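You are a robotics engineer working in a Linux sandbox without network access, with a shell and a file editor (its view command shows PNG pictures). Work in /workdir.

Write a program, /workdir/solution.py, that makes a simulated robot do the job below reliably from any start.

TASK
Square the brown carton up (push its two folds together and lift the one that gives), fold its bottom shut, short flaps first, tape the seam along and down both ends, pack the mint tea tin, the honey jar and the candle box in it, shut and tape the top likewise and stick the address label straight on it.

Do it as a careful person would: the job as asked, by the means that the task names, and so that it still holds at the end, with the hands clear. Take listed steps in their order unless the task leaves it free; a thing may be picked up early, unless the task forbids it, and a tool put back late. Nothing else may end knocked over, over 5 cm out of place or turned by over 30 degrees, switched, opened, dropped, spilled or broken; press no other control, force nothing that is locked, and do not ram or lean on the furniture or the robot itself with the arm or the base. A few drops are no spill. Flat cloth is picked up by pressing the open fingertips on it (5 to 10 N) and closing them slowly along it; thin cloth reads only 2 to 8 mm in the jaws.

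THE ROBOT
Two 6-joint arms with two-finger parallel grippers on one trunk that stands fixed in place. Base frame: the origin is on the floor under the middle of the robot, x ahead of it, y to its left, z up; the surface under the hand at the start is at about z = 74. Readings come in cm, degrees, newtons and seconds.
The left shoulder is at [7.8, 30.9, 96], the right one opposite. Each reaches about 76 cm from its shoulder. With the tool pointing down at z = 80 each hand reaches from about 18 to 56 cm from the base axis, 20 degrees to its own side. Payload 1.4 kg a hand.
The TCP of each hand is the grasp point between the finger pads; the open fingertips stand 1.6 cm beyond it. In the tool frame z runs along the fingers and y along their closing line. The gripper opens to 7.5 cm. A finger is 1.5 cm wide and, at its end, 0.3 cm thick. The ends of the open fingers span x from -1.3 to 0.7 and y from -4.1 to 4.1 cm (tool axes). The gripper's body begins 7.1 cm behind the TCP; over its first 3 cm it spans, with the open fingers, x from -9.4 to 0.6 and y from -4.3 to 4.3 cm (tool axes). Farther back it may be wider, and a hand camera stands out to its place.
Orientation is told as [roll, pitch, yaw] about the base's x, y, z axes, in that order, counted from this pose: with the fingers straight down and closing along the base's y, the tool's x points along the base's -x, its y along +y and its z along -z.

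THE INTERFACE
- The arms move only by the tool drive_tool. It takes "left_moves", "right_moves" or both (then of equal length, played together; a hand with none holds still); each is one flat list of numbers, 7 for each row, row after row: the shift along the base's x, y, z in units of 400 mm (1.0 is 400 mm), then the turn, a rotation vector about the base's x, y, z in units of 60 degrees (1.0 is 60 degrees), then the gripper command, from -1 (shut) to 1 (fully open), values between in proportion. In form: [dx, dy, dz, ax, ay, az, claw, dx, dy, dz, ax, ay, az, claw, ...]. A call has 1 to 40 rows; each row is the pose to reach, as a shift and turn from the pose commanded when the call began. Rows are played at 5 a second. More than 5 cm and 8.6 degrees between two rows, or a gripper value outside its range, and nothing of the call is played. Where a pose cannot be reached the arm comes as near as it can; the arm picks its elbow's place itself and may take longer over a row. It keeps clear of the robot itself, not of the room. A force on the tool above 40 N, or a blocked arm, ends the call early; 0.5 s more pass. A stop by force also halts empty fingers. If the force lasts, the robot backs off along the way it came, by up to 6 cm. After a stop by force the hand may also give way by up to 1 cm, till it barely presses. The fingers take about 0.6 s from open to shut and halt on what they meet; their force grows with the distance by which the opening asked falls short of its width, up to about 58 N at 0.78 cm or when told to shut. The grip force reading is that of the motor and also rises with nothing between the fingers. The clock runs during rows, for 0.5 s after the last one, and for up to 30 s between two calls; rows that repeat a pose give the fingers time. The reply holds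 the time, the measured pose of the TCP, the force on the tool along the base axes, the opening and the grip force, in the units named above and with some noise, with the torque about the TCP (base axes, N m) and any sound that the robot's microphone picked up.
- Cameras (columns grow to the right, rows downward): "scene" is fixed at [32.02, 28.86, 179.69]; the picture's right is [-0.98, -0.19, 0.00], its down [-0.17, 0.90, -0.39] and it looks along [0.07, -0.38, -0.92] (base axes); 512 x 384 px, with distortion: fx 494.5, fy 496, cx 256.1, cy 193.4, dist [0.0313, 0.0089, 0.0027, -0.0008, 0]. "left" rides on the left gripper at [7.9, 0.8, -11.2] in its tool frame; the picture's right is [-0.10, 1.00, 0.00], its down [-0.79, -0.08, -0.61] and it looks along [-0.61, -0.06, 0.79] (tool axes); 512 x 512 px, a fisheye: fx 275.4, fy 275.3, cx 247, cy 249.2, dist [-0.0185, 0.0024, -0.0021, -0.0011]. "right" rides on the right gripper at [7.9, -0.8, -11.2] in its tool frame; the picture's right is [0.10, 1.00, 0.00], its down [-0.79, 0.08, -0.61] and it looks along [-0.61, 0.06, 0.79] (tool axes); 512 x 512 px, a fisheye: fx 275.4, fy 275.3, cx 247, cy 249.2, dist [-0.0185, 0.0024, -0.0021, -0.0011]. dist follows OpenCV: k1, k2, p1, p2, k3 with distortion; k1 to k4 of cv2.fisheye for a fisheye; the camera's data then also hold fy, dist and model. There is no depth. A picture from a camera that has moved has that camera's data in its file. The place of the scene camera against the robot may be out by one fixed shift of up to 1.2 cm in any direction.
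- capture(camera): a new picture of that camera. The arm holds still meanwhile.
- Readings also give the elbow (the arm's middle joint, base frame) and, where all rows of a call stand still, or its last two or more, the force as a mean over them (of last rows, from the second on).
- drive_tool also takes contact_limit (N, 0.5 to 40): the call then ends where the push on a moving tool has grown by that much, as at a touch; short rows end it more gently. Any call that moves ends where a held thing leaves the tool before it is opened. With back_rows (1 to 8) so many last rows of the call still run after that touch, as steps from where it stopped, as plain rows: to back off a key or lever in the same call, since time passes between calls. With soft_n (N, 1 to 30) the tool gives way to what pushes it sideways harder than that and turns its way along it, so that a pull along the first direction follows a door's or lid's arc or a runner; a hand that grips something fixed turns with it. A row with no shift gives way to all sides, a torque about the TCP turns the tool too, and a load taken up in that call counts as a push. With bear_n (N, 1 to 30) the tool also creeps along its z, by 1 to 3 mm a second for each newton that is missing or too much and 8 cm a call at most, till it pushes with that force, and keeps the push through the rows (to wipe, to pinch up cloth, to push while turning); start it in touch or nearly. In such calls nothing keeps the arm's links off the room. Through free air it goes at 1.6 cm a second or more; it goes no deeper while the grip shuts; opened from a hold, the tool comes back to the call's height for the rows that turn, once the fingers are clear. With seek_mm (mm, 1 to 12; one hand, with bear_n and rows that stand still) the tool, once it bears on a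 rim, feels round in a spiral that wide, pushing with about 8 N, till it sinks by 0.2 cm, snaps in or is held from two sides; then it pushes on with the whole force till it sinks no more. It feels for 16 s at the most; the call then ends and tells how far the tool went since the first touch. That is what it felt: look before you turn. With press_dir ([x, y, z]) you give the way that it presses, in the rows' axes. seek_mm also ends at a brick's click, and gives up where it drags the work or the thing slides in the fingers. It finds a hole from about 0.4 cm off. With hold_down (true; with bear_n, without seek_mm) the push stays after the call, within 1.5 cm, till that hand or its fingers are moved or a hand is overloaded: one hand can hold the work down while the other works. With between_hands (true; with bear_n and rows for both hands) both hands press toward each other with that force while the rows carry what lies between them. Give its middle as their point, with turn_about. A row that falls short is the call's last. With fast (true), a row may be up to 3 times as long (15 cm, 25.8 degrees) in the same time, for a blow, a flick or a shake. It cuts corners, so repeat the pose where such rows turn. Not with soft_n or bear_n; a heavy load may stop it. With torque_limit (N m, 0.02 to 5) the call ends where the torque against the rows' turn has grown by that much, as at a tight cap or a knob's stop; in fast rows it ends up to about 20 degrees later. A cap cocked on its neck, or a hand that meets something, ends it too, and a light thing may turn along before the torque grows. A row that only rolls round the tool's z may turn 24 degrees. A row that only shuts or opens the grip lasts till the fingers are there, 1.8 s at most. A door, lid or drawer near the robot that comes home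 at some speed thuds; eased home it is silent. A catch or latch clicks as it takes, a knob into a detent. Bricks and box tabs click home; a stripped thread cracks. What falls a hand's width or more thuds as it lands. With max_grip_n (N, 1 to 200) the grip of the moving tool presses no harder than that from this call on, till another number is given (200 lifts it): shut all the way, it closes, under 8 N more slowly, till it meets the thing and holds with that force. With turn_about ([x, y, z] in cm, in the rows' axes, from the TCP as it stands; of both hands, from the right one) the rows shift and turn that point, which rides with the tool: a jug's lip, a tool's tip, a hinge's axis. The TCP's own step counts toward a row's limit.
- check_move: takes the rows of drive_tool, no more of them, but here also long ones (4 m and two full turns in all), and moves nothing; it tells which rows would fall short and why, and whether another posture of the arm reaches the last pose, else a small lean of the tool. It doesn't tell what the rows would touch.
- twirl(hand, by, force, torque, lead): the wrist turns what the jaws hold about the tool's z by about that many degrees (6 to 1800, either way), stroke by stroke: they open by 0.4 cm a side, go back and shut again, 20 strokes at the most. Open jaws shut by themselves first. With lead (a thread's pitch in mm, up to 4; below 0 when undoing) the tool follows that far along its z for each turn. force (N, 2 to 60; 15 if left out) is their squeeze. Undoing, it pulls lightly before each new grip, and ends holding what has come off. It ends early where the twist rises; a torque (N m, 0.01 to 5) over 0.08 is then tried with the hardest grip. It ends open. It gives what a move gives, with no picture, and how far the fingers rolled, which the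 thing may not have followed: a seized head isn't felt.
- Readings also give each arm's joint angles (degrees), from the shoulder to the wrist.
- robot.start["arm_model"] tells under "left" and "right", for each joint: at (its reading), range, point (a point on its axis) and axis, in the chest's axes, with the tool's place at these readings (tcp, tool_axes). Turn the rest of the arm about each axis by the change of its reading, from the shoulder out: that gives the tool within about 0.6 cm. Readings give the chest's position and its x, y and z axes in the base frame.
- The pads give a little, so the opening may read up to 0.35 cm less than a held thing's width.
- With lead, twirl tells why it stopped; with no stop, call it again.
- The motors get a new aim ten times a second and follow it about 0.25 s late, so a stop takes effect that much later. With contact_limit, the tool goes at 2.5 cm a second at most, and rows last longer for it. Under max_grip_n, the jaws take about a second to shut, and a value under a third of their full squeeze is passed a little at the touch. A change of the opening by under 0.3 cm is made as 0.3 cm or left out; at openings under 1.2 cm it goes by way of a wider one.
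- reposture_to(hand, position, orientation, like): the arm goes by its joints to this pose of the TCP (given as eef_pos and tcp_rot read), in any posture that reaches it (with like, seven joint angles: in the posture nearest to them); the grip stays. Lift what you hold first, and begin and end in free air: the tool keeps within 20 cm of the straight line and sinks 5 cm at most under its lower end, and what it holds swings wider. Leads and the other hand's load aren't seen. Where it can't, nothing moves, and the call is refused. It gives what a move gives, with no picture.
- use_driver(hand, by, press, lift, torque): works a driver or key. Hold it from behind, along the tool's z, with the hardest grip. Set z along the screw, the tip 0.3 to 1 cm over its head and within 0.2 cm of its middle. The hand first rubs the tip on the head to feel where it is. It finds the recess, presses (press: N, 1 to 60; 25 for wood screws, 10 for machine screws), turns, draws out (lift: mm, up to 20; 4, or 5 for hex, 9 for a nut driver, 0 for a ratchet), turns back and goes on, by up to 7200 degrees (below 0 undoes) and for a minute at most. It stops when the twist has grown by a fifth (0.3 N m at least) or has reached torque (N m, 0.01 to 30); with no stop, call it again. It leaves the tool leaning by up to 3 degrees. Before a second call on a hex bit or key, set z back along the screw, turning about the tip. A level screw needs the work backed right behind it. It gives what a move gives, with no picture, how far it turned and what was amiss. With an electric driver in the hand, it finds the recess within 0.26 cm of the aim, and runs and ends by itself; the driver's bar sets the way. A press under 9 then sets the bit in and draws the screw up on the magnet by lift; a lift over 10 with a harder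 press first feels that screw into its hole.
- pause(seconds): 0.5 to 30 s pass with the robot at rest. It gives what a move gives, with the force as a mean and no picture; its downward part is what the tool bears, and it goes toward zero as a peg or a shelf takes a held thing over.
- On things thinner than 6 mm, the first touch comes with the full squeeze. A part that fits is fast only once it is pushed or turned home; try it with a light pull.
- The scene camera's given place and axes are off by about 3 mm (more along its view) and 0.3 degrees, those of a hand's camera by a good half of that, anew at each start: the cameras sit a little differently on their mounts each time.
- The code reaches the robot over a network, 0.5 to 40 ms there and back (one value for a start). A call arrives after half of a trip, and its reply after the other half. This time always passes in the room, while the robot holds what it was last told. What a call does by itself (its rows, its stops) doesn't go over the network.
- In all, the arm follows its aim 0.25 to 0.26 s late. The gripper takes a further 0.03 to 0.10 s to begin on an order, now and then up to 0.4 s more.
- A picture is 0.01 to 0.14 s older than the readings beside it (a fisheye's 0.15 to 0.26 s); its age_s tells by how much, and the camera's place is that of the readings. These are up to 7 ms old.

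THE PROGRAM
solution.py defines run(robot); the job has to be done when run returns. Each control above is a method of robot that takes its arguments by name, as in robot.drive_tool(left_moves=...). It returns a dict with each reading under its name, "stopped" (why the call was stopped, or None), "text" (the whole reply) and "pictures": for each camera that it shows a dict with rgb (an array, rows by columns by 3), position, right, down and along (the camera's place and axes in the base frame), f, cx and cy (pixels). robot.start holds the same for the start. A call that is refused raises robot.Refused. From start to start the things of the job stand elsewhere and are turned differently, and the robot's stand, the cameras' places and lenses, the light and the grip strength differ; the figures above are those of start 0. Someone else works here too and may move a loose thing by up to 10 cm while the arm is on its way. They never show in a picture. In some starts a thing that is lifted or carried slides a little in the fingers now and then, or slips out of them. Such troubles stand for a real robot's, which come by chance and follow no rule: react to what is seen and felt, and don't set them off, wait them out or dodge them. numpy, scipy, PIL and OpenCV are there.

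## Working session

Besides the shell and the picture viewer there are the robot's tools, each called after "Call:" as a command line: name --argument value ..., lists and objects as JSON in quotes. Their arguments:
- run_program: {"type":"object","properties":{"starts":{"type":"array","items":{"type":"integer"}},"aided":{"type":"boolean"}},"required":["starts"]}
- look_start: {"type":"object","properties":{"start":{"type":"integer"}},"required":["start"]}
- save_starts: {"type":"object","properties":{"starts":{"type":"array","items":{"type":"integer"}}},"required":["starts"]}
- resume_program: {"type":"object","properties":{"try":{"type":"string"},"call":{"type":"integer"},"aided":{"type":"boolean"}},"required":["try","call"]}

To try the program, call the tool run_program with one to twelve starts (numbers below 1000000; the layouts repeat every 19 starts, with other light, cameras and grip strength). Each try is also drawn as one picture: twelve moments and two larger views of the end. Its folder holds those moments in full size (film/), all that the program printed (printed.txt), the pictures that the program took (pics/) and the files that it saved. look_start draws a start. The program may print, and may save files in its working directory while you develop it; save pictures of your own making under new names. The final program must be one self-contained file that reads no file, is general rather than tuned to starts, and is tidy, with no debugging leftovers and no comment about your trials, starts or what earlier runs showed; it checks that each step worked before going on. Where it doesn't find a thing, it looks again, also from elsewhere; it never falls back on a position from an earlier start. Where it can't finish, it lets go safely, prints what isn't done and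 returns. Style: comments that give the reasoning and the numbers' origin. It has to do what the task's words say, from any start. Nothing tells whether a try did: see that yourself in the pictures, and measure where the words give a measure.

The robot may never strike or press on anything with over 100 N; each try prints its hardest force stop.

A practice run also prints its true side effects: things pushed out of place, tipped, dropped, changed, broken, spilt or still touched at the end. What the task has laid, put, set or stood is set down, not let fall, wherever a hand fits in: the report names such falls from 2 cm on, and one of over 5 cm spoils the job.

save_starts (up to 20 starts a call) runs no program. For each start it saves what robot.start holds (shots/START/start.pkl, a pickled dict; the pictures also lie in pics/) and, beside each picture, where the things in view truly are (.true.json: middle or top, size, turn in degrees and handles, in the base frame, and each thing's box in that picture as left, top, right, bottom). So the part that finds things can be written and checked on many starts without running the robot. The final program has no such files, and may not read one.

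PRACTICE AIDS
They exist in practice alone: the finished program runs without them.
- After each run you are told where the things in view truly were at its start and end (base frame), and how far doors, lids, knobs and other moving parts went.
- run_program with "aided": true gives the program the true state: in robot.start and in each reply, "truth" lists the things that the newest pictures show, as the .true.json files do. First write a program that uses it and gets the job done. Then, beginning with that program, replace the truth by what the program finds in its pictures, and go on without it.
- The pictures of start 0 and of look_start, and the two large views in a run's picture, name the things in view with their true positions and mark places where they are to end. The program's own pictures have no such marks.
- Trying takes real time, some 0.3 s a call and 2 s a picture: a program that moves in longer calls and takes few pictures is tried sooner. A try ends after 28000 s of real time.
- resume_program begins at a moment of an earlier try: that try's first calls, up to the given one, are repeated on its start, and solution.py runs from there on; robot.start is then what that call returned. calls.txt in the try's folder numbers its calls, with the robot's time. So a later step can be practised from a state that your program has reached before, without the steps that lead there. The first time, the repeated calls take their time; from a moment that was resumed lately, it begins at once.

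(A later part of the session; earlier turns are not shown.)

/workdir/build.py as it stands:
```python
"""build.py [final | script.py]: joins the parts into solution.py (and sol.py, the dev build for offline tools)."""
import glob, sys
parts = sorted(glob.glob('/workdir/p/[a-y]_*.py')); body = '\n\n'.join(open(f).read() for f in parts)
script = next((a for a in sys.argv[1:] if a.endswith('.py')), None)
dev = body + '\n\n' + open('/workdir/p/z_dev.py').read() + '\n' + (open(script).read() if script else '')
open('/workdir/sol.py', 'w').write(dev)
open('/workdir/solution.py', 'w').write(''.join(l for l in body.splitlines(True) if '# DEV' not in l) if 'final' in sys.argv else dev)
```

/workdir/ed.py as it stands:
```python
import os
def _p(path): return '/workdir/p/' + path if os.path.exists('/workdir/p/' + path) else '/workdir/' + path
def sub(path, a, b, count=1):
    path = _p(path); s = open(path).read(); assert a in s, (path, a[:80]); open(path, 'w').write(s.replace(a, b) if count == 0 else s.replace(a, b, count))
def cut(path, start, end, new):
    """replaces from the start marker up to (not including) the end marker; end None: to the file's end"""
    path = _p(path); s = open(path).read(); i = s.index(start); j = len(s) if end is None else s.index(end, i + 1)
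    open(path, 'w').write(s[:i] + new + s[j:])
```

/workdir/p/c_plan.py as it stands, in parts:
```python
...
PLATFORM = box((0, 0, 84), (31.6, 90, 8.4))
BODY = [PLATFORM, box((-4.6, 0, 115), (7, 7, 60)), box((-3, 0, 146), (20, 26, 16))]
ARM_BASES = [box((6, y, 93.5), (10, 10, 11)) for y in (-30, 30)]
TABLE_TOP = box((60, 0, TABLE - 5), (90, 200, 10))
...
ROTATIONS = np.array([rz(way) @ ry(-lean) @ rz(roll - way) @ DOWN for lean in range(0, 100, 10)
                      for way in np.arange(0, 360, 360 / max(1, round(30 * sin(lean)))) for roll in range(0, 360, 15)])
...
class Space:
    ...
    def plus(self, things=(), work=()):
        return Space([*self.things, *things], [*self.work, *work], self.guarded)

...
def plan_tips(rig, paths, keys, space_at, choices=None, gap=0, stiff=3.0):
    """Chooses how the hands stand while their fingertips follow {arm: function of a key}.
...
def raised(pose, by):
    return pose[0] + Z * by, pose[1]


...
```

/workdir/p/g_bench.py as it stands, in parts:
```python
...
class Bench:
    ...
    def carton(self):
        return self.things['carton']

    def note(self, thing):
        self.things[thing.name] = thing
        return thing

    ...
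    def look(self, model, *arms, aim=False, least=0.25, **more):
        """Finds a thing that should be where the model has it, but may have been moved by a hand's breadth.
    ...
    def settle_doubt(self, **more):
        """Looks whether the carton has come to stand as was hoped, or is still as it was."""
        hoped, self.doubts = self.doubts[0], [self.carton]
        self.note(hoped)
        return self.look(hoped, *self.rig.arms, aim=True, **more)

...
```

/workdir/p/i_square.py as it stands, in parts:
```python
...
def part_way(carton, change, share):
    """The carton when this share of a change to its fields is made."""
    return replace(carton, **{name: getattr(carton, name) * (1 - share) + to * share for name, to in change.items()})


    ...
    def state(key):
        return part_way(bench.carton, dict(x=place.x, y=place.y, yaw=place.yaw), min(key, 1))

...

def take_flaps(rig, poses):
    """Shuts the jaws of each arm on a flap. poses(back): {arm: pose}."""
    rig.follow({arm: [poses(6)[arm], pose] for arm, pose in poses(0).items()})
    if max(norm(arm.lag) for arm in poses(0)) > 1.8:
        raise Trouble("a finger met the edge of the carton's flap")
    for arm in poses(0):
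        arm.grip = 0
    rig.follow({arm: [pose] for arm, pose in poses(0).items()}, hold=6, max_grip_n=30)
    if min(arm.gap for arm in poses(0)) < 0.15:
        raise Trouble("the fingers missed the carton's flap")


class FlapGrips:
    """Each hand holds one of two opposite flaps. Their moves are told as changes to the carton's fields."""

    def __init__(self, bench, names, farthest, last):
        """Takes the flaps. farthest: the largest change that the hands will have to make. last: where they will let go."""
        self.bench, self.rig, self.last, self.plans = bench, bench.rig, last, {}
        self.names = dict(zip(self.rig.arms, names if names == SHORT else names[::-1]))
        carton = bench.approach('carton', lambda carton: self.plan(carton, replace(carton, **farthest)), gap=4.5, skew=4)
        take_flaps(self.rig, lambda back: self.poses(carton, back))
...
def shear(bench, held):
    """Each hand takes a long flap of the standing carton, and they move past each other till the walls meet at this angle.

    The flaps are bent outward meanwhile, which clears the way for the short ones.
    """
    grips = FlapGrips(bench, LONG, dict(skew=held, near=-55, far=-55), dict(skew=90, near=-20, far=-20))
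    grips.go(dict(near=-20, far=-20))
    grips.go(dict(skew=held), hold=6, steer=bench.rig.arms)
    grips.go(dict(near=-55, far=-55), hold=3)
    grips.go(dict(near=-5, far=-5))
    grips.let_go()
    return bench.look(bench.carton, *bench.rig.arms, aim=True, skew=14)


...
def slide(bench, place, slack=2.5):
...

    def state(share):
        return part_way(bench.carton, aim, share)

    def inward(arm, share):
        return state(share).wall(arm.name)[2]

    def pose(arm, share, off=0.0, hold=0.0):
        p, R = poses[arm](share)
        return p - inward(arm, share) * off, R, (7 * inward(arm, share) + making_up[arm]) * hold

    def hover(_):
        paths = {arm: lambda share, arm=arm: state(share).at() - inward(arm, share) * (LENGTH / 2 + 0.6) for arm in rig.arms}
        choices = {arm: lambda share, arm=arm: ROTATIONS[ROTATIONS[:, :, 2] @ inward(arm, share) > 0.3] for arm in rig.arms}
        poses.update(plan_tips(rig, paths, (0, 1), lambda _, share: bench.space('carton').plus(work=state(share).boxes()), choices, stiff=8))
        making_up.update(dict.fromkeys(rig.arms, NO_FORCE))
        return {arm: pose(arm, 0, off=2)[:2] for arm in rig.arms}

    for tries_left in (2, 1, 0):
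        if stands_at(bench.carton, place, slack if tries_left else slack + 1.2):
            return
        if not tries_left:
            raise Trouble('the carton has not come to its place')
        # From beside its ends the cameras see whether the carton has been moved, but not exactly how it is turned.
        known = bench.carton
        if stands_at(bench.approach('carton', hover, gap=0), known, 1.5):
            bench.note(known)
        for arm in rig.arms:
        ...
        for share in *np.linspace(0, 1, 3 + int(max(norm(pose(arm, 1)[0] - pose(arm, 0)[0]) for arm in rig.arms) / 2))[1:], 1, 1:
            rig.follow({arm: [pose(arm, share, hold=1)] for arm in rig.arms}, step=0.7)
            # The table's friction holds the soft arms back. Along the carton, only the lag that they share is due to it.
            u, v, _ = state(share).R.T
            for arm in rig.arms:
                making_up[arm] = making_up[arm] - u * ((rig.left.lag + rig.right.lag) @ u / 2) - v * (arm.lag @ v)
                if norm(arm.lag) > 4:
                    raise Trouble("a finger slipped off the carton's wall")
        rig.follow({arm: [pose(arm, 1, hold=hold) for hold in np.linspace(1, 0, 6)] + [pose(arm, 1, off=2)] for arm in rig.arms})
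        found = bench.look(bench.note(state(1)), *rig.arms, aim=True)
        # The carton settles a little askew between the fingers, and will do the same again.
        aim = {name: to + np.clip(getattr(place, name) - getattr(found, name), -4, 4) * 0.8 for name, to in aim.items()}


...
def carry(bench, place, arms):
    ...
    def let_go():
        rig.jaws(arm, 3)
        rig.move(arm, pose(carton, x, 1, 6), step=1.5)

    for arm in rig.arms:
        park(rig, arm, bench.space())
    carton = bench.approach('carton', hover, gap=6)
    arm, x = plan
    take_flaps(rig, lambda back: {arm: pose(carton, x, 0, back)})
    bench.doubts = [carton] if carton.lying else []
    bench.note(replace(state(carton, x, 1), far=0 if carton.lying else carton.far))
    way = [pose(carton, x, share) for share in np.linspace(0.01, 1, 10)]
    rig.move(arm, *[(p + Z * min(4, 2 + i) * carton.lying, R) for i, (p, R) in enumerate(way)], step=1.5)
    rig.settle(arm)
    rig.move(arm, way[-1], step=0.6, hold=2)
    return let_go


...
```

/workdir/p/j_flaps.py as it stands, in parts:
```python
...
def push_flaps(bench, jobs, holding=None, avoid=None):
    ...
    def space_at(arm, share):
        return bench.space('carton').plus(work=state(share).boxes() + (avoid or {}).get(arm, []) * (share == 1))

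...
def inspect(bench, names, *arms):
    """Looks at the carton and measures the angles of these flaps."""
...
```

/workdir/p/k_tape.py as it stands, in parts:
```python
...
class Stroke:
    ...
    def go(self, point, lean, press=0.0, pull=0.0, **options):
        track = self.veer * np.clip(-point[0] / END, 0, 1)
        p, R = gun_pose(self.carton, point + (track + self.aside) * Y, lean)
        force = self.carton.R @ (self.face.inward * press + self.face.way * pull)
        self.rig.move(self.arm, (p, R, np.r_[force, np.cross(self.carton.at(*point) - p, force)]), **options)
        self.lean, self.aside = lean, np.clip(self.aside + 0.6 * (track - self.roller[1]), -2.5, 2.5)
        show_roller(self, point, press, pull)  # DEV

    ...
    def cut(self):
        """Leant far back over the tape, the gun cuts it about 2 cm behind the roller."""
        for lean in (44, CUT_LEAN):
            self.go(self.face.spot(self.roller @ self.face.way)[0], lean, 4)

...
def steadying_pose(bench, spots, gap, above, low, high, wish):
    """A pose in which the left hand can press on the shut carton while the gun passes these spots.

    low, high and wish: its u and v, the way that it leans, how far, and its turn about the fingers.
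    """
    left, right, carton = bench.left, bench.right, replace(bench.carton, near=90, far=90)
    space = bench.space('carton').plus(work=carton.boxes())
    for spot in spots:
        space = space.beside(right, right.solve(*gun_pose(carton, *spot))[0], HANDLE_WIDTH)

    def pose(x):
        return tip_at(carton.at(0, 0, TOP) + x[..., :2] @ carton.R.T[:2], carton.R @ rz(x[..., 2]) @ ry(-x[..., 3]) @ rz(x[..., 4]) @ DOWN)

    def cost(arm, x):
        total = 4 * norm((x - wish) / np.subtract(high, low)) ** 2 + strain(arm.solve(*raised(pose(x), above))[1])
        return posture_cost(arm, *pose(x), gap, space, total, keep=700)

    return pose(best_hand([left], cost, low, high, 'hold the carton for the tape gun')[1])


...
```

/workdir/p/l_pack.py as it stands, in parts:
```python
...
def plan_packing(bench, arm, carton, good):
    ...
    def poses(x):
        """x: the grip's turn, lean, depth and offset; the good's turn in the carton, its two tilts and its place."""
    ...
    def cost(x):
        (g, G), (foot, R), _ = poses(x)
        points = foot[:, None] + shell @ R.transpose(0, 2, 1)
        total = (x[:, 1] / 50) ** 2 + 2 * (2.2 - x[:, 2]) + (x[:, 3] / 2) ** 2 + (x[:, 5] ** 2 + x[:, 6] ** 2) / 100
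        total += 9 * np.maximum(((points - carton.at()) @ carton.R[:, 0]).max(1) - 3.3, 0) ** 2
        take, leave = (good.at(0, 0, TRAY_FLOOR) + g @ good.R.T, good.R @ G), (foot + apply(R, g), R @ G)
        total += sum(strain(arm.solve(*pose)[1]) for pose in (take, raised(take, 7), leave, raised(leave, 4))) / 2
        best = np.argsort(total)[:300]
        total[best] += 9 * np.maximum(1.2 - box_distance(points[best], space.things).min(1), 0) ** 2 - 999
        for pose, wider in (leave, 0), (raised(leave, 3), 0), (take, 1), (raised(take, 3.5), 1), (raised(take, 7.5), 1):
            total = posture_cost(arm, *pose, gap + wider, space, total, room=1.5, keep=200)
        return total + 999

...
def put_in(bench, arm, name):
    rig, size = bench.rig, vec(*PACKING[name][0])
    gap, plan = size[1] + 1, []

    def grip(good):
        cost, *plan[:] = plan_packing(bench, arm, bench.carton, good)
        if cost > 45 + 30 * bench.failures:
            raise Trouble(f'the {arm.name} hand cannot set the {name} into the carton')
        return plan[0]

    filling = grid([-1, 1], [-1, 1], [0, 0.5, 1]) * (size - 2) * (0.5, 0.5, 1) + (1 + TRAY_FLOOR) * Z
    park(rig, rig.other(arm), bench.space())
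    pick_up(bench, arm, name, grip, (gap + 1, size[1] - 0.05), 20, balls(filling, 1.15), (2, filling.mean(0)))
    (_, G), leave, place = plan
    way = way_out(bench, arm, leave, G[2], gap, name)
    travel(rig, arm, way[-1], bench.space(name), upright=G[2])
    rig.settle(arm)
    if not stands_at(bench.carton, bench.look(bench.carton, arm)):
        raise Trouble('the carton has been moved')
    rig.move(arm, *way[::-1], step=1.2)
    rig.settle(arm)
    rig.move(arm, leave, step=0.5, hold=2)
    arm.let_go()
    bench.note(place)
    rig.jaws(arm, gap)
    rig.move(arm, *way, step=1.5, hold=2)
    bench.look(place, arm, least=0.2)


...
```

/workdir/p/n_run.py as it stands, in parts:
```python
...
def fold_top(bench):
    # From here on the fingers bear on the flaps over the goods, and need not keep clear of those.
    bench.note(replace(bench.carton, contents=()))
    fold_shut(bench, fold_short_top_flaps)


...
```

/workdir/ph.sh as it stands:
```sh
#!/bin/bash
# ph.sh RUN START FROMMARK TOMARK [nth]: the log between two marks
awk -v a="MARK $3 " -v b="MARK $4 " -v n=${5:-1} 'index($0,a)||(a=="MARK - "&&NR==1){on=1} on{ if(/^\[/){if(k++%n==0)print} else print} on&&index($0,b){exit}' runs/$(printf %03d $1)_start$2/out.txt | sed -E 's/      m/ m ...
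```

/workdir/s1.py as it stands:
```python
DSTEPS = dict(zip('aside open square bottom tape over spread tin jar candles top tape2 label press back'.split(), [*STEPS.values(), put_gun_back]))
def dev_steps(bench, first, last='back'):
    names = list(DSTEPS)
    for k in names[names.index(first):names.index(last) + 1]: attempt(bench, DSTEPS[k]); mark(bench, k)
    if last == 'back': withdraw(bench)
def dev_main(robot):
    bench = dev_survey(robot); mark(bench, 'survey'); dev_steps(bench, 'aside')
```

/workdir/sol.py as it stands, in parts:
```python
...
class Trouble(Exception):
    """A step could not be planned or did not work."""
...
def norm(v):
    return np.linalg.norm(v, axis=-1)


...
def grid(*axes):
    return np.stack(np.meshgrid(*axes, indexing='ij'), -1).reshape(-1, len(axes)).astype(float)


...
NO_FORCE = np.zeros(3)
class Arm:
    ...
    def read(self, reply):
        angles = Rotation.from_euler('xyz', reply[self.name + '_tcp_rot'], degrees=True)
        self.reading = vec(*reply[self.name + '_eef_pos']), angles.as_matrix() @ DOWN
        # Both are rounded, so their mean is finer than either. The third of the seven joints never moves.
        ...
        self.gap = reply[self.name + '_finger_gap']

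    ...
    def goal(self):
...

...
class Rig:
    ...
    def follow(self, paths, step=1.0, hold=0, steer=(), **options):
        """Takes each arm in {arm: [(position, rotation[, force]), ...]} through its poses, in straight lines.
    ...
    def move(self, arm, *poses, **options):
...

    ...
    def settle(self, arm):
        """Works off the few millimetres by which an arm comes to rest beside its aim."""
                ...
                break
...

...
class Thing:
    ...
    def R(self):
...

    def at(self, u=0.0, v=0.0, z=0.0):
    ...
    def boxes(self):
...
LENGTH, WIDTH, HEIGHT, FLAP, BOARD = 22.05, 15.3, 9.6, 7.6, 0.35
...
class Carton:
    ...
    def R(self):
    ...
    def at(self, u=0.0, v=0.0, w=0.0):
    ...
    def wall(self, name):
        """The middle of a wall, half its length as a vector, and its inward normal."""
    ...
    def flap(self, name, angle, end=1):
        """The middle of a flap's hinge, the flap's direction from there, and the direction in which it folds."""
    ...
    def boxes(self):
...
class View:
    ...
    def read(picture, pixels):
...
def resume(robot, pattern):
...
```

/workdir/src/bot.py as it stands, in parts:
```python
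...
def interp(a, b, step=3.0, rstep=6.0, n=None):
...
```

```bash
cd /workdir && cat > /tmp/e.py <<'EOF'
from ed import *
# 1 staged closing
cut('i_square.py', 'def take_flaps(', 'class FlapGrips', '''def take_flaps(rig, poses, bend=0):
    """Shuts the jaws of each arm on a flap. poses(back): {arm: pose}. bend: the angle between the fingers and a level flap."""
    arms = list(poses(0))
    rig.follow({arm: [poses(6)[arm], poses(0)[arm]] for arm in arms})
    if max(norm(arm.lag) for arm in arms) > 1.8:
        raise Trouble("a finger met the edge of the carton's flap")
    # The closing jaws turn the flap into line. Beyond 20 degrees that would squash the carton on the table, so the hand rises.
    for gap in (2.4, 1.3, 0) if bend > 20 else (0,):
        rise = 0.3 * max(bend - 20 - 12 * gap, 0)
        for arm in arms:
            arm.grip = gap
        rig.follow({arm: [raised(poses(0)[arm], rise)] for arm in arms}, step=2, hold=2 if gap else 6, max_grip_n=30)
    if not all(0.15 < arm.gap < 1 for arm in arms):
        raise Trouble("the fingers missed the carton's flap")


''')
sub('i_square.py', '''    take_flaps(rig, lambda back: {arm: pose(carton, x, 0, back)})
''', '''    take_flaps(rig, lambda back: {arm: pose(carton, x, 0, back)}, x[4] * carton.lying)
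''')
sub('i_square.py', '''    way = [pose(carton, x, share) for share in np.linspace(0.01, 1, 10)]
    rig.move(arm, *[(p + Z * min(4, 2 + i) * carton.lying, R) for i, (p, R) in enumerate(way)], step=1.5)
''', '''    way = [pose(carton, x, share) for share in np.linspace(0.01, 1, 10)]
    rig.move(arm, *[(p + Z * max(4, arm.goal[0][2] - p[2]) * carton.lying, R) for p, R in way], step=1.5)
''')
# 2 doubts while shearing
sub('i_square.py', '''    grips.go(dict(near=-20, far=-20))
''', '''    bench.doubts = [replace(bench.carton, skew=skew, near=-20, far=-20) for skew in np.linspace(90, bench.carton.skew, 3)]
    grips.go(dict(near=-20, far=-20))
''')
sub('i_square.py', '''    return bench.look(bench.carton, *bench.rig.arms, aim=True, skew=14)
''', '''    return bench.settle_doubt(skew=14)
''')
sub('g_bench.py', '''        """Looks whether the carton has come to stand as was hoped, or is still as it was."""
        hoped, self.doubts = self.doubts[0], [self.carton]
''', '''        """Looks whether the carton has come to stand as was hoped, or in one of the other ways."""
        hoped, *self.doubts = *self.doubts, self.carton
''')
# 3 packing
sub('l_pack.py', '''        total += 9 * np.maximum(((points - carton.at()) @ carton.R[:, 0]).max(1) - 3.3, 0) ** 2
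''', '''        u, v, _ = ((points - carton.at()) @ carton.R).T
        total += 9 * np.maximum(np.maximum(u - 3.3, abs(v) + 0.5 - WIDTH / 2).max(0), 0) ** 2 + 99 * (abs(v).max(0) > WIDTH / 2)
''')
sub('l_pack.py', 'grid([-1, 1], [-1, 1], [0, 0.5, 1]) * (size - 2)', 'grid(np.linspace(-1, 1, int(size[0] / 2)), [-1, 1], [0, 0.5, 1]) * (size - 2)')
# 4 slide
cut('i_square.py', '''    def state(share):
        return part_way(bench.carton, aim, share)
''', '''    for tries_left in (2, 1, 0):
        if stands_at''', '''    def state(share):
        return part_way(bench.carton, aim, np.clip(share, 0, 1))

    def inward(arm, share):
        return state(share).wall(arm.name)[2]

    def point(arm, share):
        """At shares -1 and 2 the finger stands off the wall."""
        return state(share).at() - inward(arm, share) * (LENGTH / 2 + np.interp(share, range(-1, 3), (2.6, 0.6, 0.6, 2.6)))

    def pose(arm, share, hold=0.0):
        return *poses[arm](share), (7 * inward(arm, share) + making_up[arm]) * hold

    def hover(_):
        paths = {arm: lambda share, arm=arm: point(arm, share) for arm in rig.arms}
        choices = {arm: lambda share, arm=arm: ROTATIONS[ROTATIONS[:, :, 2] @ inward(arm, share) > 0.3] for arm in rig.arms}
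        space = bench.space('carton')
        poses.update(plan_tips(rig, paths, range(-1, 3), lambda _, share: space.plus(work=state(share).boxes()), choices, stiff=24))
        making_up.update(dict.fromkeys(rig.arms, NO_FORCE))
        return {arm: poses[arm](-1) for arm in rig.arms}

''')
sub('i_square.py', '[pose(arm, 1, off=2)]', '[pose(arm, 2)]')
# 5 room for pressing
sub('c_plan.py', '''ARM_BASES = [''', '''# The robot's guard goes by the commanded posture, which lies some centimetres beyond that of a hand that presses.
PLATFORM_BERTH = (PLATFORM[0] + 3 * X, *PLATFORM[1:])
ARM_BASES = [''')
sub('j_flaps.py', "plus(work=state(share).boxes() + (avoid or {}).get(arm, []) * (share == 1))", "plus(work=state(share).boxes() + [PLATFORM_BERTH, *(avoid or {}).get(arm, [])] * (share == 1))")
sub('k_tape.py', '''    space = bench.space('carton').plus(work=carton.boxes())
    for spot in spots:''', '''    space = bench.space('carton').plus([PLATFORM_BERTH], carton.boxes())
    for spot in spots:''')
# 6
sub('n_run.py', '''    bench.note(replace(bench.carton, contents=()))
''', '''    bench.note(replace(inspect(bench, (), *bench.rig.arms), contents=()))
''')
EOF
PYTHONPATH=. python3 /tmp/e.py; cat > x1.py <<'EOF'
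exec(open('/workdir/s1.py').read())
def dev_main(robot):
    bench = resume(robot, '113_start*/state_open.pkl'); dev_steps(bench, 'square', 'square')
EOF
python3 build.py x1.py
```

```text
(no output)
```

Call:
resume_program --try "113_start39" --call 228 --aided true

```text
start 39: the program ran to its end; ended at 335 s after 72 calls; force stops 0; side effects: none; picture: runs/116_start39/film.png
truly, at the start (base frame, cm): brown carton middle [33.0, -18.2, 74.2], turned -116.0 degrees; mint tea tin middle [26.2, 20.3, 78.0], turned -75.0 degrees; brown carton inside top [29.2, -16.3, 81.8], turned -116.0 degrees; honey jar middle [28.1, 13.2, 77.8], turned -75.0 degrees; candle box middle [30.0, 6.0, 77.1], turned 15.0 degrees; address label middle [45.9, 7.9, 81.5], turned -99.0 degrees; brown carton left wall middle [34.6, -15.0, 74.8], turned to 2.0 degrees (shut 90.0, open 0.0); brown carton left top flap middle [42.0, -18.7, 74.8], turned to 0.0 degrees (shut 90.0, open 0.0); brown carton front top flap middle [40.7, -22.0, 74.2], turned to 0.0 degrees (shut 90.0, open 0.0); brown carton left bottom flap middle [27.2, -11.3, 74.8], turned to 0.0 degrees (shut 90.0, open 0.0); brown carton front bottom flap middle [25.3, -14.3, 74.2], turned to 0.0 degrees (shut 90.0, open 0.0); brown carton back wall middle [26.3, -31.6, 75.1], turned to 178.0 degrees (shut 90.0, open 0.0); brown carton back top flap middle [34.1, -35.4, 75.1], turned to 0.0 degrees (shut 90.0, open 0.0); brown carton back bottom flap middle [18.6, -27.7, 75.1], turned to 0.0 degrees (shut 90.0, open 0.0); brown carton right bottom flap middle [17.4, -31.0, 74.4], turned to -0.0 degrees (shut 90.0, open 0.0); leaflet middle [67.0, -26.2, 87.3], turned -100.0 degrees
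truly, at the end (base frame, cm): brown carton middle [28.6, -23.7, 74.2], turned -89.0 degrees; mint tea tin middle [26.2, 20.3, 78.0], turned -75.0 degrees; brown carton inside top [24.4, -23.7, 81.8], turned -89.0 degrees; honey jar middle [28.1, 13.2, 77.8], turned -75.0 degrees; candle box middle [30.0, 6.0, 77.1], turned 15.0 degrees; address label middle [45.9, 7.9, 81.5], turned -99.0 degrees; brown carton back wall middle [28.7, -35.3, 84.1], turned to 140.6 degrees (shut 90.0, open 0.0); brown carton back bottom flap middle [20.1, -35.4, 84.1], turned to -0.5 degrees (shut 90.0, open 0.0); brown carton back top flap middle [37.4, -35.2, 84.0], turned to 0.9 degrees (shut 90.0, open 0.0); brown carton right bottom flap middle [20.6, -40.6, 79.0], turned to 1.2 degrees (shut 90.0, open 0.0); red tape gun middle [37.0, -62.3, 76.9], turned 13.0 degrees; brown carton left wall middle [28.6, -18.4, 79.3], turned to 39.4 degrees (shut 90.0, open 0.0); brown carton left bottom flap middle [20.3, -18.5, 79.3], turned to 0.1 degrees (shut 90.0, open 0.0); brown carton front bottom flap middle [20.0, -23.8, 74.2], turned to 0.8 degrees (shut 90.0, open 0.0); brown carton left top flap middle [36.8, -18.2, 79.3], turned to -0.8 degrees (shut 90.0, open 0.0); brown carton front top flap middle [37.2, -23.6, 74.2], turned to 0.9 degrees (shut 90.0, open 0.0)
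truly, parts that move: brown carton left wall turns from 90 (shut) to 0 (open) degrees: 2 at the start, 2 to 103.4 on the way, 39.4 at the end; brown carton left top flap turns from 90 (shut) to 0 (open) degrees: 0 at the start, -1.2 to 1.4 on the way, -0.8 at the end; brown carton front top flap turns from 90 (shut) to 0 (open) degrees: 0 at the start, 0 to 3.1 on the way, 0.9 at the end; brown carton left bottom flap turns from 90 (shut) to 0 (open) degrees: 0 at the start, 0 to 0.1 on the way, 0.1 at the end; brown carton front bottom flap turns from 90 (shut) to 0 (open) degrees: 0 at the start, 0 to 0.8 on the way, 0.8 at the end; brown carton back wall turns from 90 (shut) to 0 (open) degrees: 178 at the start, 76.6 to 178 on the way, 140.6 at the end; brown carton back top flap turns from 90 (shut) to 0 (open) degrees: 0 at the start, 0 to 0.9 on the way, 0.9 at the end; brown carton back bottom flap turns from 90 (shut) to 0 (open) degrees: 0 at the start, -9.7 to 0 on the way, -0.5 at the end
EXC
wall 99 cpu 22
```

```bash
cd /workdir && W=170 ./ph.sh 116 39 - XX | head -70
```

```text
RESUME /workdir/runs/113_start39/state_open.pkl 06741657386774332
  place carton 36.8 -23.1 -59.7 cost 4.9
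[230] l 28.4 45.2 103.2 e 0.4 0.2 0.1 | th=52 37.6 -18.6 74.2 y-88 t0
[232] r 27.5 -43.5 103.2 e 0 0.1 0 | th=52 37.6 -18.6 74.2 y-88 t0
 m 5 c 1.0 m 11 c 0.8 m 15 c 1.3 m 11 c 6.7 m 40 c 13.0 m 28 c 14.0 m 19 c 12.1 m 15 c 12.2  hand take the carton by its flap right [ 4.1 -1.1 -0.8  3.5 48.   7.2] 26 22
[234] r 24.6 -22.8 88.7 e 0.1 0.1 0 | th=52 37.6 -18.6 74.2 y-88 t0
  LOOK carton 37.6 -22.4 -88.8 skew 55 moved 0.1 0.1 -0.1 score 0.62 err -0.2 0.4 0.1 -0.8
[238] r 29.8 -22.6 85.5 e -0.3 -0.2 -0.2 | th=52 37.6 -18.6 74.2 y-88 t0
[240] r 29.8 -22.6 85.5 e 0.3 0 0.2 | Bb=-10 ft=3 th=36 37.8 -16.4 75.3 y-92 t7
[242] r 30.4 -22.4 90.0 e 0 0 0 | Bb=-6 ft=3 th=31 35.2 -15.4 78.8 y-92 t24 !! stopped in row 4 (right hand): the held thing left the tool; the commanded pose is now the 
  !! RETRY stopped in row 4 (right hand): the held thing left the tool; the commanded pose is now the measured one ['square_up', 'stand_up', 'carry', 'take_flaps', 'follo
[244] r 29.9 -22.0 93.9 e 0.2 0.4 0.1 | Bb=-3 ft=3 th=49 32.6 -17.3 79.5 y-90 t27
[246] l 28.4 45.2 103.2 e 0.4 0.2 0.1 | Bb=-3 ft=3 th=49 32.5 -17.4 79.5 y-90 t27
[248] r 27.5 -43.5 103.2 e -0.3 -0.2 0 gap 0.29 | Bb=-3 th=59 38.5 -36.9 94.0 y144 t86
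  place carton 36.9 -23.1 -59.7 cost 4.9
[250] l 28.4 45.2 103.2 e 0.4 0.2 0.1 | Bb=-3 th=59 38.6 -36.9 94.0 y144 t86
[252] r 27.5 -43.5 103.2 e -0.3 -0.1 0 gap 0.29 | Bb=-3 th=59 38.6 -36.9 94.0 y144 t86
 m 6 c 1.1 m 11 c 0.8 m 15 c 1.2 m 9 c 6.7 m 40 c 13.1 m 27 c 14.1 m 17 c 11.9 m 13 c 12.3  hand take the carton by its flap right [ 3.9  0.1 -0.8  3.5 48.   5.4] 23 21
[254] r 24.7 -23.0 88.7 e 0.1 0.2 0.1 | Bb=-2 th=58 38.1 -21.1 88.1 y-174 t60
  LOOK carton 24.9 -16.5 -65.7 skew 55 moved -12.7 5.9 23.1 score 0.11 err -7.9 9.7 -8.4 -71.7
[258] r 24.6 -19.5 97.8 e 0 0.4 -0.1 | ft=2 th=55 29.4 -18.4 81.4 y-89 t37
  LOOK carton 38.9 -20.4 -83.8 skew 55 moved 1.3 2.1 5.0 score 09 err 5.6 1.9 -6.0 5.2
[262] r 33.8 -20.4 99.0 e 0.2 0 0.1 | ft=2 th=54 32.6 -18.3 84.4 y-89 t57
  LOOK carton 45.0 -12.3 -180.1 skew 55 moved 7.4 10.2 -91.3 score 0.21 err 7.0 10.0 -7.4 88.9
  !! RETRY the carton is not to be seen ['square_up', 'stand_up', 'carry', 'approach', 'look']
[266] l 28.4 45.2 103.2 e 0.4 0.2 0.1 | ft=2 th=54 32.6 -18.3 84.4 y-89 t57
[268] r 27.9 -42.8 103.0 e -0.1 0 0 | th=39 28.6 -23.7 74.2 y-89 t0
[270] r 27.5 -43.5 103.2 e 0.1 0.1 0.2 | th=39 28.6 -23.7 74.2 y-89 t0
  place carton 37.0 -22.7 -59.4 cost 4.8
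[272] l 28.4 45.2 103.2 e 0.4 0.2 0.1 | th=39 28.6 -23.7 74.2 y-89 t0
[274] r 27.5 -43.5 103.2 e 0.1 0.1 0.2 | th=39 28.6 -23.7 74.2 y-89 t0
 m 6 c 1.2 m 12 c 0.5 m 16 c 1.4 m 7 c 7.2 m 39 c 13.0 m 25 c 14.1 m 16 c 11.9 m 12 c 12.2  hand take the carton by its flap right [ 4.2  0.3 -0.2  2.9 48.   5.1] 29 26
[276] r 24.1 -22.7 88.7 e 0 0.1 0 | th=39 28.6 -23.7 74.2 y-89 t0
  LOOK carton 28.0 -28.2 -92.3 skew 55 moved -9.6 -5.8 -3.5 score 0.34 err -0.6 0.8 1.3 -3.3
 m 3 c -3.7 m 6 c -3.3 m 17 c 0.6 m 10 c 7.2 m 27 c 6.9 m 23 c 13.1 m 18 c 13.0 m 14 c 11.8  hand take the carton by its flap right [ 6.8 -6.7 -0.2  3.2 48.   8.2] 857 47
  !! RETRY no hand can take the carton by its flap ['square_up', 'stand_up', 'carry', 'approach', 'hover', 'best_hand']
[280] r 25.3 -22.3 92.5 e 0.2 0.1 0.1 | th=39 28.6 -23.7 74.2 y-89 t0
[282] l 28.4 45.2 103.2 e 0.4 0.2 0.1 | th=39 28.6 -23.7 74.2 y-89 t0
[284] r 27.5 -43.5 103.2 e 0 -0.1 0.2 | th=39 28.6 -23.7 74.2 y-89 t0
  place carton 36.9 -22.8 -59.4 cost 4.8
[286] l 28.4 45.2 103.2 e 0.4 0.2 0.1 | th=39 28.6 -23.7 74.2 y-89 t0
[288] r 27.5 -43.5 103.2 e 0 0 0.1 | th=39 28.6 -23.7 74.2 y-89 t0
 m 4 c -3.8 m 7 c -3.2 m 17 c 0.5 m 4 c 7.4 m 26 c 7.0 m 20 c 13.4 m 13 c 12.4 m 8 c 12.2  hand take the carton by its flap right [ 6.5 -4.4 -1.   3.  48.   3.3] 554 477
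  !! RETRY no hand can take the carton by its flap ['square_up', 'stand_up', 'carry', 'approach', 'hover', 'best_hand']
[290] l 28.4 45.2 103.2 e 0.4 0.2 0.1 | th=39 28.6 -23.7 74.2 y-89 t0
[292] r 27.5 -43.5 103.2 e 0 0 0.1 | th=39 28.6 -23.7 74.2 y-89 t0
  place carton 36.9 -22.6 -59.2 cost 4.9
[294] l 28.4 45.2 103.2 e 0.4 0.2 0.1 | th=39 28.6 -23.7 74.2 y-89 t0
[296] r 27.5 -43.5 103.2 e 0 0 0.1 | th=39 28.6 -23.7 74.2 y-89 t0
 m 4 c -3.8 m 7 c -3.2 m 18 c 0.7 m 7 c 7.3 m 25 c 6.9 m 21 c 13.3 m 15 c 12.7 m 11 c 11.8  hand take the carton by its flap right [ 6.4 -3.3 -0.5  2.8 48.   5.7] 561 474
  !! RETRY no hand can take the carton by its flap ['square_up', 'stand_up', 'carry', 'approach', 'hover', 'best_hand']
[298] l 28.4 45.2 103.2 e 0.4 0.2 0.1 | th=39 28.6 -23.7 74.2 y-89 t0
[300] r 27.5 -43.5 103.2 e 0 0 0.1 | th=39 28.6 -23.7 74.2 y-89 t0
Traceback (most recent call last):
  File "solution.py", line 2750, in run
    try: dev_main(Spy(robot))
         ~~~~~~~~^^^^^^^^^^^^
  File "solution.py", line 2782, in dev_main
    bench = resume(robot, '113_start*/state_open.pkl'); dev_steps(bench, 'square', 'square')
                                                        ~~~~~~~~~^^^^^^^^^^^^^^^^^^^^^^^^^^^
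  File "<string>", line 4, in dev_steps
  File "solution.py", line 2653, in attempt
    raise last
  File "solution.py", line 2647, in attempt
    return step(bench)
  File "solution.py", line 2573, in square_up
    stand_up(bench, bottom_place(bench))
    ~~~~~~~~^^^^^^^^^^^^^^^^^^^^^^^^^^^^
  File "solution.py", line 1887, in stand_up
    carry(bench, place, bench.rig.arms)()
```

```bash
cd /workdir && for d in $(ls -d runs/1{09,11,13}*_start* | sort -V); do awk -v d=$d '/MARK open/{on=1} on&&/take the carton by its flap/&&!p{p=1; s=$0; sub(/.*by its flap/,"",s); printf "%s %s :", substr(d,6), s} on&&p&&/^\[/&&/gap 0\.[23]/{if(k++==1)f=$5" e "$9" z "$(NF-2); l=$5" e "$7" "$8" "$9} on&&p&&/hand pair/{print f " ->", l; exit}' $d/out.txt; done 2>/dev/null | grep -a .
```

```text
109_start0  left [ 5.  48.5  0.8  3.5 36.6  0.3] 11 14 :98.5 e -1.5 z | -> 94.5 e 0.2 -0.6 1.5
109_start1  left [ 6.1 43.6  0.6  3.5 45.1  7. ] 16 17 :98.3 e -1.0 z 86.5 -> 94.3 e 0.7 -0.9 1.9
109_start2  left [ 5.7 47.7  0.2  3.3 43.   5.1] 15 16 :98.6 e -1.5 z 86.5 -> 94.6 e 0.7 -1.0 2.2
109_start3  right [ 3.8 -1.6 -0.6  3.4 38.1  7.4] 11 10 :97.8 e -0.2 z 87.6 -> 93.8 e 0.2 0.1 0.5
109_start4  left [ 5.4 49.   1.   3.5 39.7  3. ] 13 29 :98.5 e -1.2 z 0.27 -> 94.5 e 0.6 -0.7 2.1
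109_start6  left [ 5.1 49.6  0.1  3.4 28.6  1.4] 9 13 :98.6 e -1.6 z | -> 94.5 e -0.0 -0.4 0.9
109_start7  right [ 4.2  3.1 -0.7  3.3 48.   9.1] 97 38 :97.9 e -0.5 z 86.8 -> 93.9 e 0.8 0.5 1.1
109_start9  right [ 4.2 -3.6 -0.2  2.9 48.   5.3] 19 16 :98.3 e -0.4 z 87.3 -> 94.3 e 0.4 0.2 1.0
111_start24  left [ 4.3 50.   0.7  3.5 25.2  4.9] 8 11 :98.5 e -1.4 z 86.7 -> 94.5 e 0.7 -0.6 2.2
111_start27  left [ 5.5 50.   0.1  3.2 43.4  3.6] 16 18 :98.8 e -1.6 z 86.7 -> 94.8 e 0.4 -0.8 2.0
111_start29  left [ 4.9 50.   0.5  3.4 32.5  2.7] 10 12 :98.6 e -1.2 z 87.3 -> 94.6 e 0.2 -0.5 0.9
111_start30  right [ 4.2 -3.2 -1.   3.3 44.6  7.7] 21 13 :97.9 e -0.3 z 87.0 -> 93.9 e 1.6 0.0 1.0
111_start31  right [ 4.3 -4.5 -0.3  3.4 43.3  9.2] 13 12 :97.8 e -0.4 z 86.7 -> 93.8 e 1.2 0.5 1.6
111_start37  right [ 4.4 -6.  -0.2  3.4 40.4  8.6] 25 11 :97.7 e -0.4 z 87.5 -> 93.7 e 0.8 0.2 0.9
113_start38  left [ 4.5 48.2  0.9  3.4 36.8  3.8] 11 14 :98.5 e -1.1 z | -> 94.5 e 0.7 -0.6 1.7
113_start39  left [ 5.7 48.3  0.6  3.5 48.   4. ] 24 26 :98.5 e -0.6 z 86.5 -> 94.4 e 0.9 -1.4 2.5
113_start45  right [ 4.7  3.5 -0.7  3.2 48.   9.5] 115 61 :97.9 e -0.3 z 87.0 -> 93.9 e 1.4 0.6 1.2
113_start47  right [ 3.7 -1.5 -0.5  3.4 48.   4.9] 18 14 :97.8 e -0.4 z 87.1 -> 93.8 e 0.2 0.1 1.2
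```

```bash
cd /workdir && cat > /tmp/e.py <<'EOF'
from ed import *
cut('i_square.py', 'def take_flaps(', 'class FlapGrips', '''def take_flaps(rig, poses):
    """Shuts the jaws of each arm on a flap. poses(back): {arm: pose}."""
    rig.follow({arm: [poses(6)[arm], pose] for arm, pose in poses(0).items()})
    if max(norm(arm.lag) for arm in poses(0)) > 1.8:
        raise Trouble("a finger met the edge of the carton's flap")
    for arm in poses(0):
        arm.grip = 0
    rig.follow({arm: [pose] for arm, pose in poses(0).items()}, hold=6, max_grip_n=30)
    if not all(0.15 < arm.gap < 1 for arm in poses(0)):
        raise Trouble("the fingers missed the carton's flap")


''')
sub('i_square.py', ', x[4] * carton.lying)', ')')
sub('i_square.py', '''    rig.move(arm, *[(p + Z * max(4, arm.goal[0][2] - p[2]) * carton.lying, R) for p, R in way], step=1.5)
    rig.settle(arm)
    rig.move(arm, way[-1], step=0.6, hold=2)
''', '''    rig.move(arm, *[(p + Z * min(4, 2 + i) * carton.lying, R) for i, (p, R) in enumerate(way)], step=1.5)
    rig.settle(arm)
    # Jaws that shut at an angle to the flap hold it about a centimetre nearer to its edge.
    rig.move(arm, raised(way[-1], 1.2 * carton.lying), step=0.6, hold=2)
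''')
EOF
PYTHONPATH=. python3 /tmp/e.py; python3 build.py s1.py; (python3 t2.py 7 9 1 3 0 2 4 17 > /tmp/a.txt 2>&1 & python3 t2.py 6 13 14 16 5 8 10 15 > /tmp/b.txt 2>&1; wait); cat /tmp/a.txt /tmp/b.txt | sed -E 's/ @[-0-9,]+\([0-9]+\)//g'
```

```text
7 58s  asid| 17/7 open| 29 8 6 11 3 squa| 5 3/2 bott| 0 1 tape| 0 4 over| 1/1 spre| 1 2 2 1 2 tin| 7 6 4 4 3 jar| 18 15 380 404 18 cand| 2/7 top| 0 2 29/10 tape| 31 1050 labe| 0 pres| back|
9 57s  asid| 17/11 open| 17 9 4 10 2 squa| 6 3/2 bott| 0 0 tape| 0 4 over| 1/1 spre| 25 22 1 1 1 tin| 5 7 2 3 4 jar| 13 13 175 181 15 cand| 3/12 top| 0 1 22/14 tape| 11 1040 labe| 0 pres| back|
1 60s  asid| 36/8 open| 14 9 4 11 2 squa| 7 3/2 bott| 0 0 tape| 0 4 over| 1/1 spre| 1 1 2 3 1 tin| 9 6 3 3 4 jar| 47 44 98 8 7130 8 cand| 2/6 top| 0 1 4/5 tape| 9 1038 labe| 0 pres| back|
3 55s  asid| 11/4 open| 10 7 8 9 4 squa| 5 3/2 bott| 0 0 tape| 0 3 over| 0/1 spre| 22 25 1 1 1 tin| 13 10 3 3 3 jar| 22 17 24 26 19 cand| 4/9 top| 0 1 6/7 tape| 1 2040 labe| 0 pres| back|
0 57s  asid| 12/2 open| 13 7 7 9 5 squa| 6 2/2 bott| 0 0 tape| 0 2 over| 1/1 spre| 1 1 2 3 1 tin| 11 10 3 2 3 jar| 144 133 131 6 8967 5 cand| 3/7 top| 0 1 3/4 tape| 4 2273 labe| 0 pres| back|
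2 55s  asid| 14/14 open| 13 9 1 9 1 squa| 5 2/2 bott| 0 0 tape| 0 2 over| 1/1 spre| 23 21 2 1 1 tin| 9 9 3 3 3 jar| 17 21 59 55 22 cand| 3/9 top| 0 1 12/9 tape| 3 2260 labe| 0 pres| back|
4 57s  asid| 14/4 open| 26 9 1 9 1 squa| 5 3/2 bott| 0 0 tape| 0 3 over| 1/3 spre| 2 1 2 3 2 tin| 17 18 3 3 3 jar| 88 82 79 11 8803 12 cand| 3/5 top| 0 1 3/5 tape| 0 2060 labe| 0 pres| back|
17 55s  asid| 13/6 open| 13 9 2 10 1 squa| 6 3/2 bott| 0 0 tape| 0 2 over| 1/1 spre| 1 1 2 8 1 tin| 10 10 8 6 4 jar| 14 13 10 5 19 cand| 3/9 top| 0 1 8/9 tape| 0 2017 labe| 0 pres| back|
6 57s  asid| 12/9 open| 12 8 2 9 1 squa| 5 3/2 bott| 0 0 tape| 0 2 over| 0/1 spre| 1 1 3 10 1 tin| 8 7 10 5 7 jar| 39 41 12 6 16 cand| 2/5 top| 0 1 13/10 tape| 1 2042 labe| 0 pres| back|
13 57s  asid| 15/6 open| 14 7 10 11 4 squa| 4 3/2 bott| 0 0 tape| 0 3 over| 0/1 spre| 1 1 5 12 1 tin| 4 8 7 5 4 jar| 12 13 8 6 7 cand| 4/11 top| 0 1 14/10 tape| 1 2031 labe| 0 pres| back|
14 57s  asid| 14/6 open| 14 8 3 8 3 squa| 4 2/2 bott| 0 0 tape| 0 2 over| 0/1 spre| 30 31 2 1 1 tin| 8 8 2 3 2 jar| 18 18 16 26 15 cand| 3/4 top| 0 1 14/9 tape| 4 2033 labe| 0 pres| back|
16 55s  asid| 13/3 open| 11 8 9 10 4 squa| 4 2/2 bott| 0 0 tape| 0 2 over| 0/1 spre| 1 1 2 4 1 tin| 5 5 4 3 4 jar| 25 22 11 9 10 cand| 3/9 top| 0 1 14/10 tape| 18 2215 labe| 0 pres| back|
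5 53s  asid| 10/2 open| 12 10 1 10 1 squa| 6 3/2 bott| 0 0 tape| 0 3 over| 0/2 spre| 2 1 32 5 1 tin| 13 11 23 28 11 jar| 17 15 4420 4419 19 cand| 3/6 top| 0 1 11/9 tape| 0 8 labe| 0 pres| back|
8 57s  asid| 22/10 open| 14 10 1 9 1 squa| 6 3/2 bott| 0 0 tape| 0 5 over| 1/2 spre| 1 2 2 3 1 tin| 19 13 3 3 2 jar| 77 109 82 6 9057 8 cand| 3/4 top| 0 1 3/5 tape| 15 2051 labe| 0 pres| back|
10 57s  asid| 11/3 open| 11 9 1 9 1 squa| 5 3/2 bott| 0 0 tape| 0 3 over| 1/2 spre| 20 20 15 1 8826 1 tin| 33 18 2 2 3 jar| 124 47 13 12 14 cand| 3/6 top| 0 1 3/5 tape| 0 1006 labe| 0 pres| back|
15 56s  asid| 12/5 open| 13 9 6 11 4 squa| 5 3/2 bott| 0 0 tape| 0 2 over| 1/1 spre| 44 43 2 1 2 tin| 8 9 4 3 3 jar| 8 15 17 14 9 cand| 3/3 top| 0 1 33/8 tape| 2 2180 labe| 0 pres| back|
```

```bash
cd /workdir && nproc
```

```text
2
```

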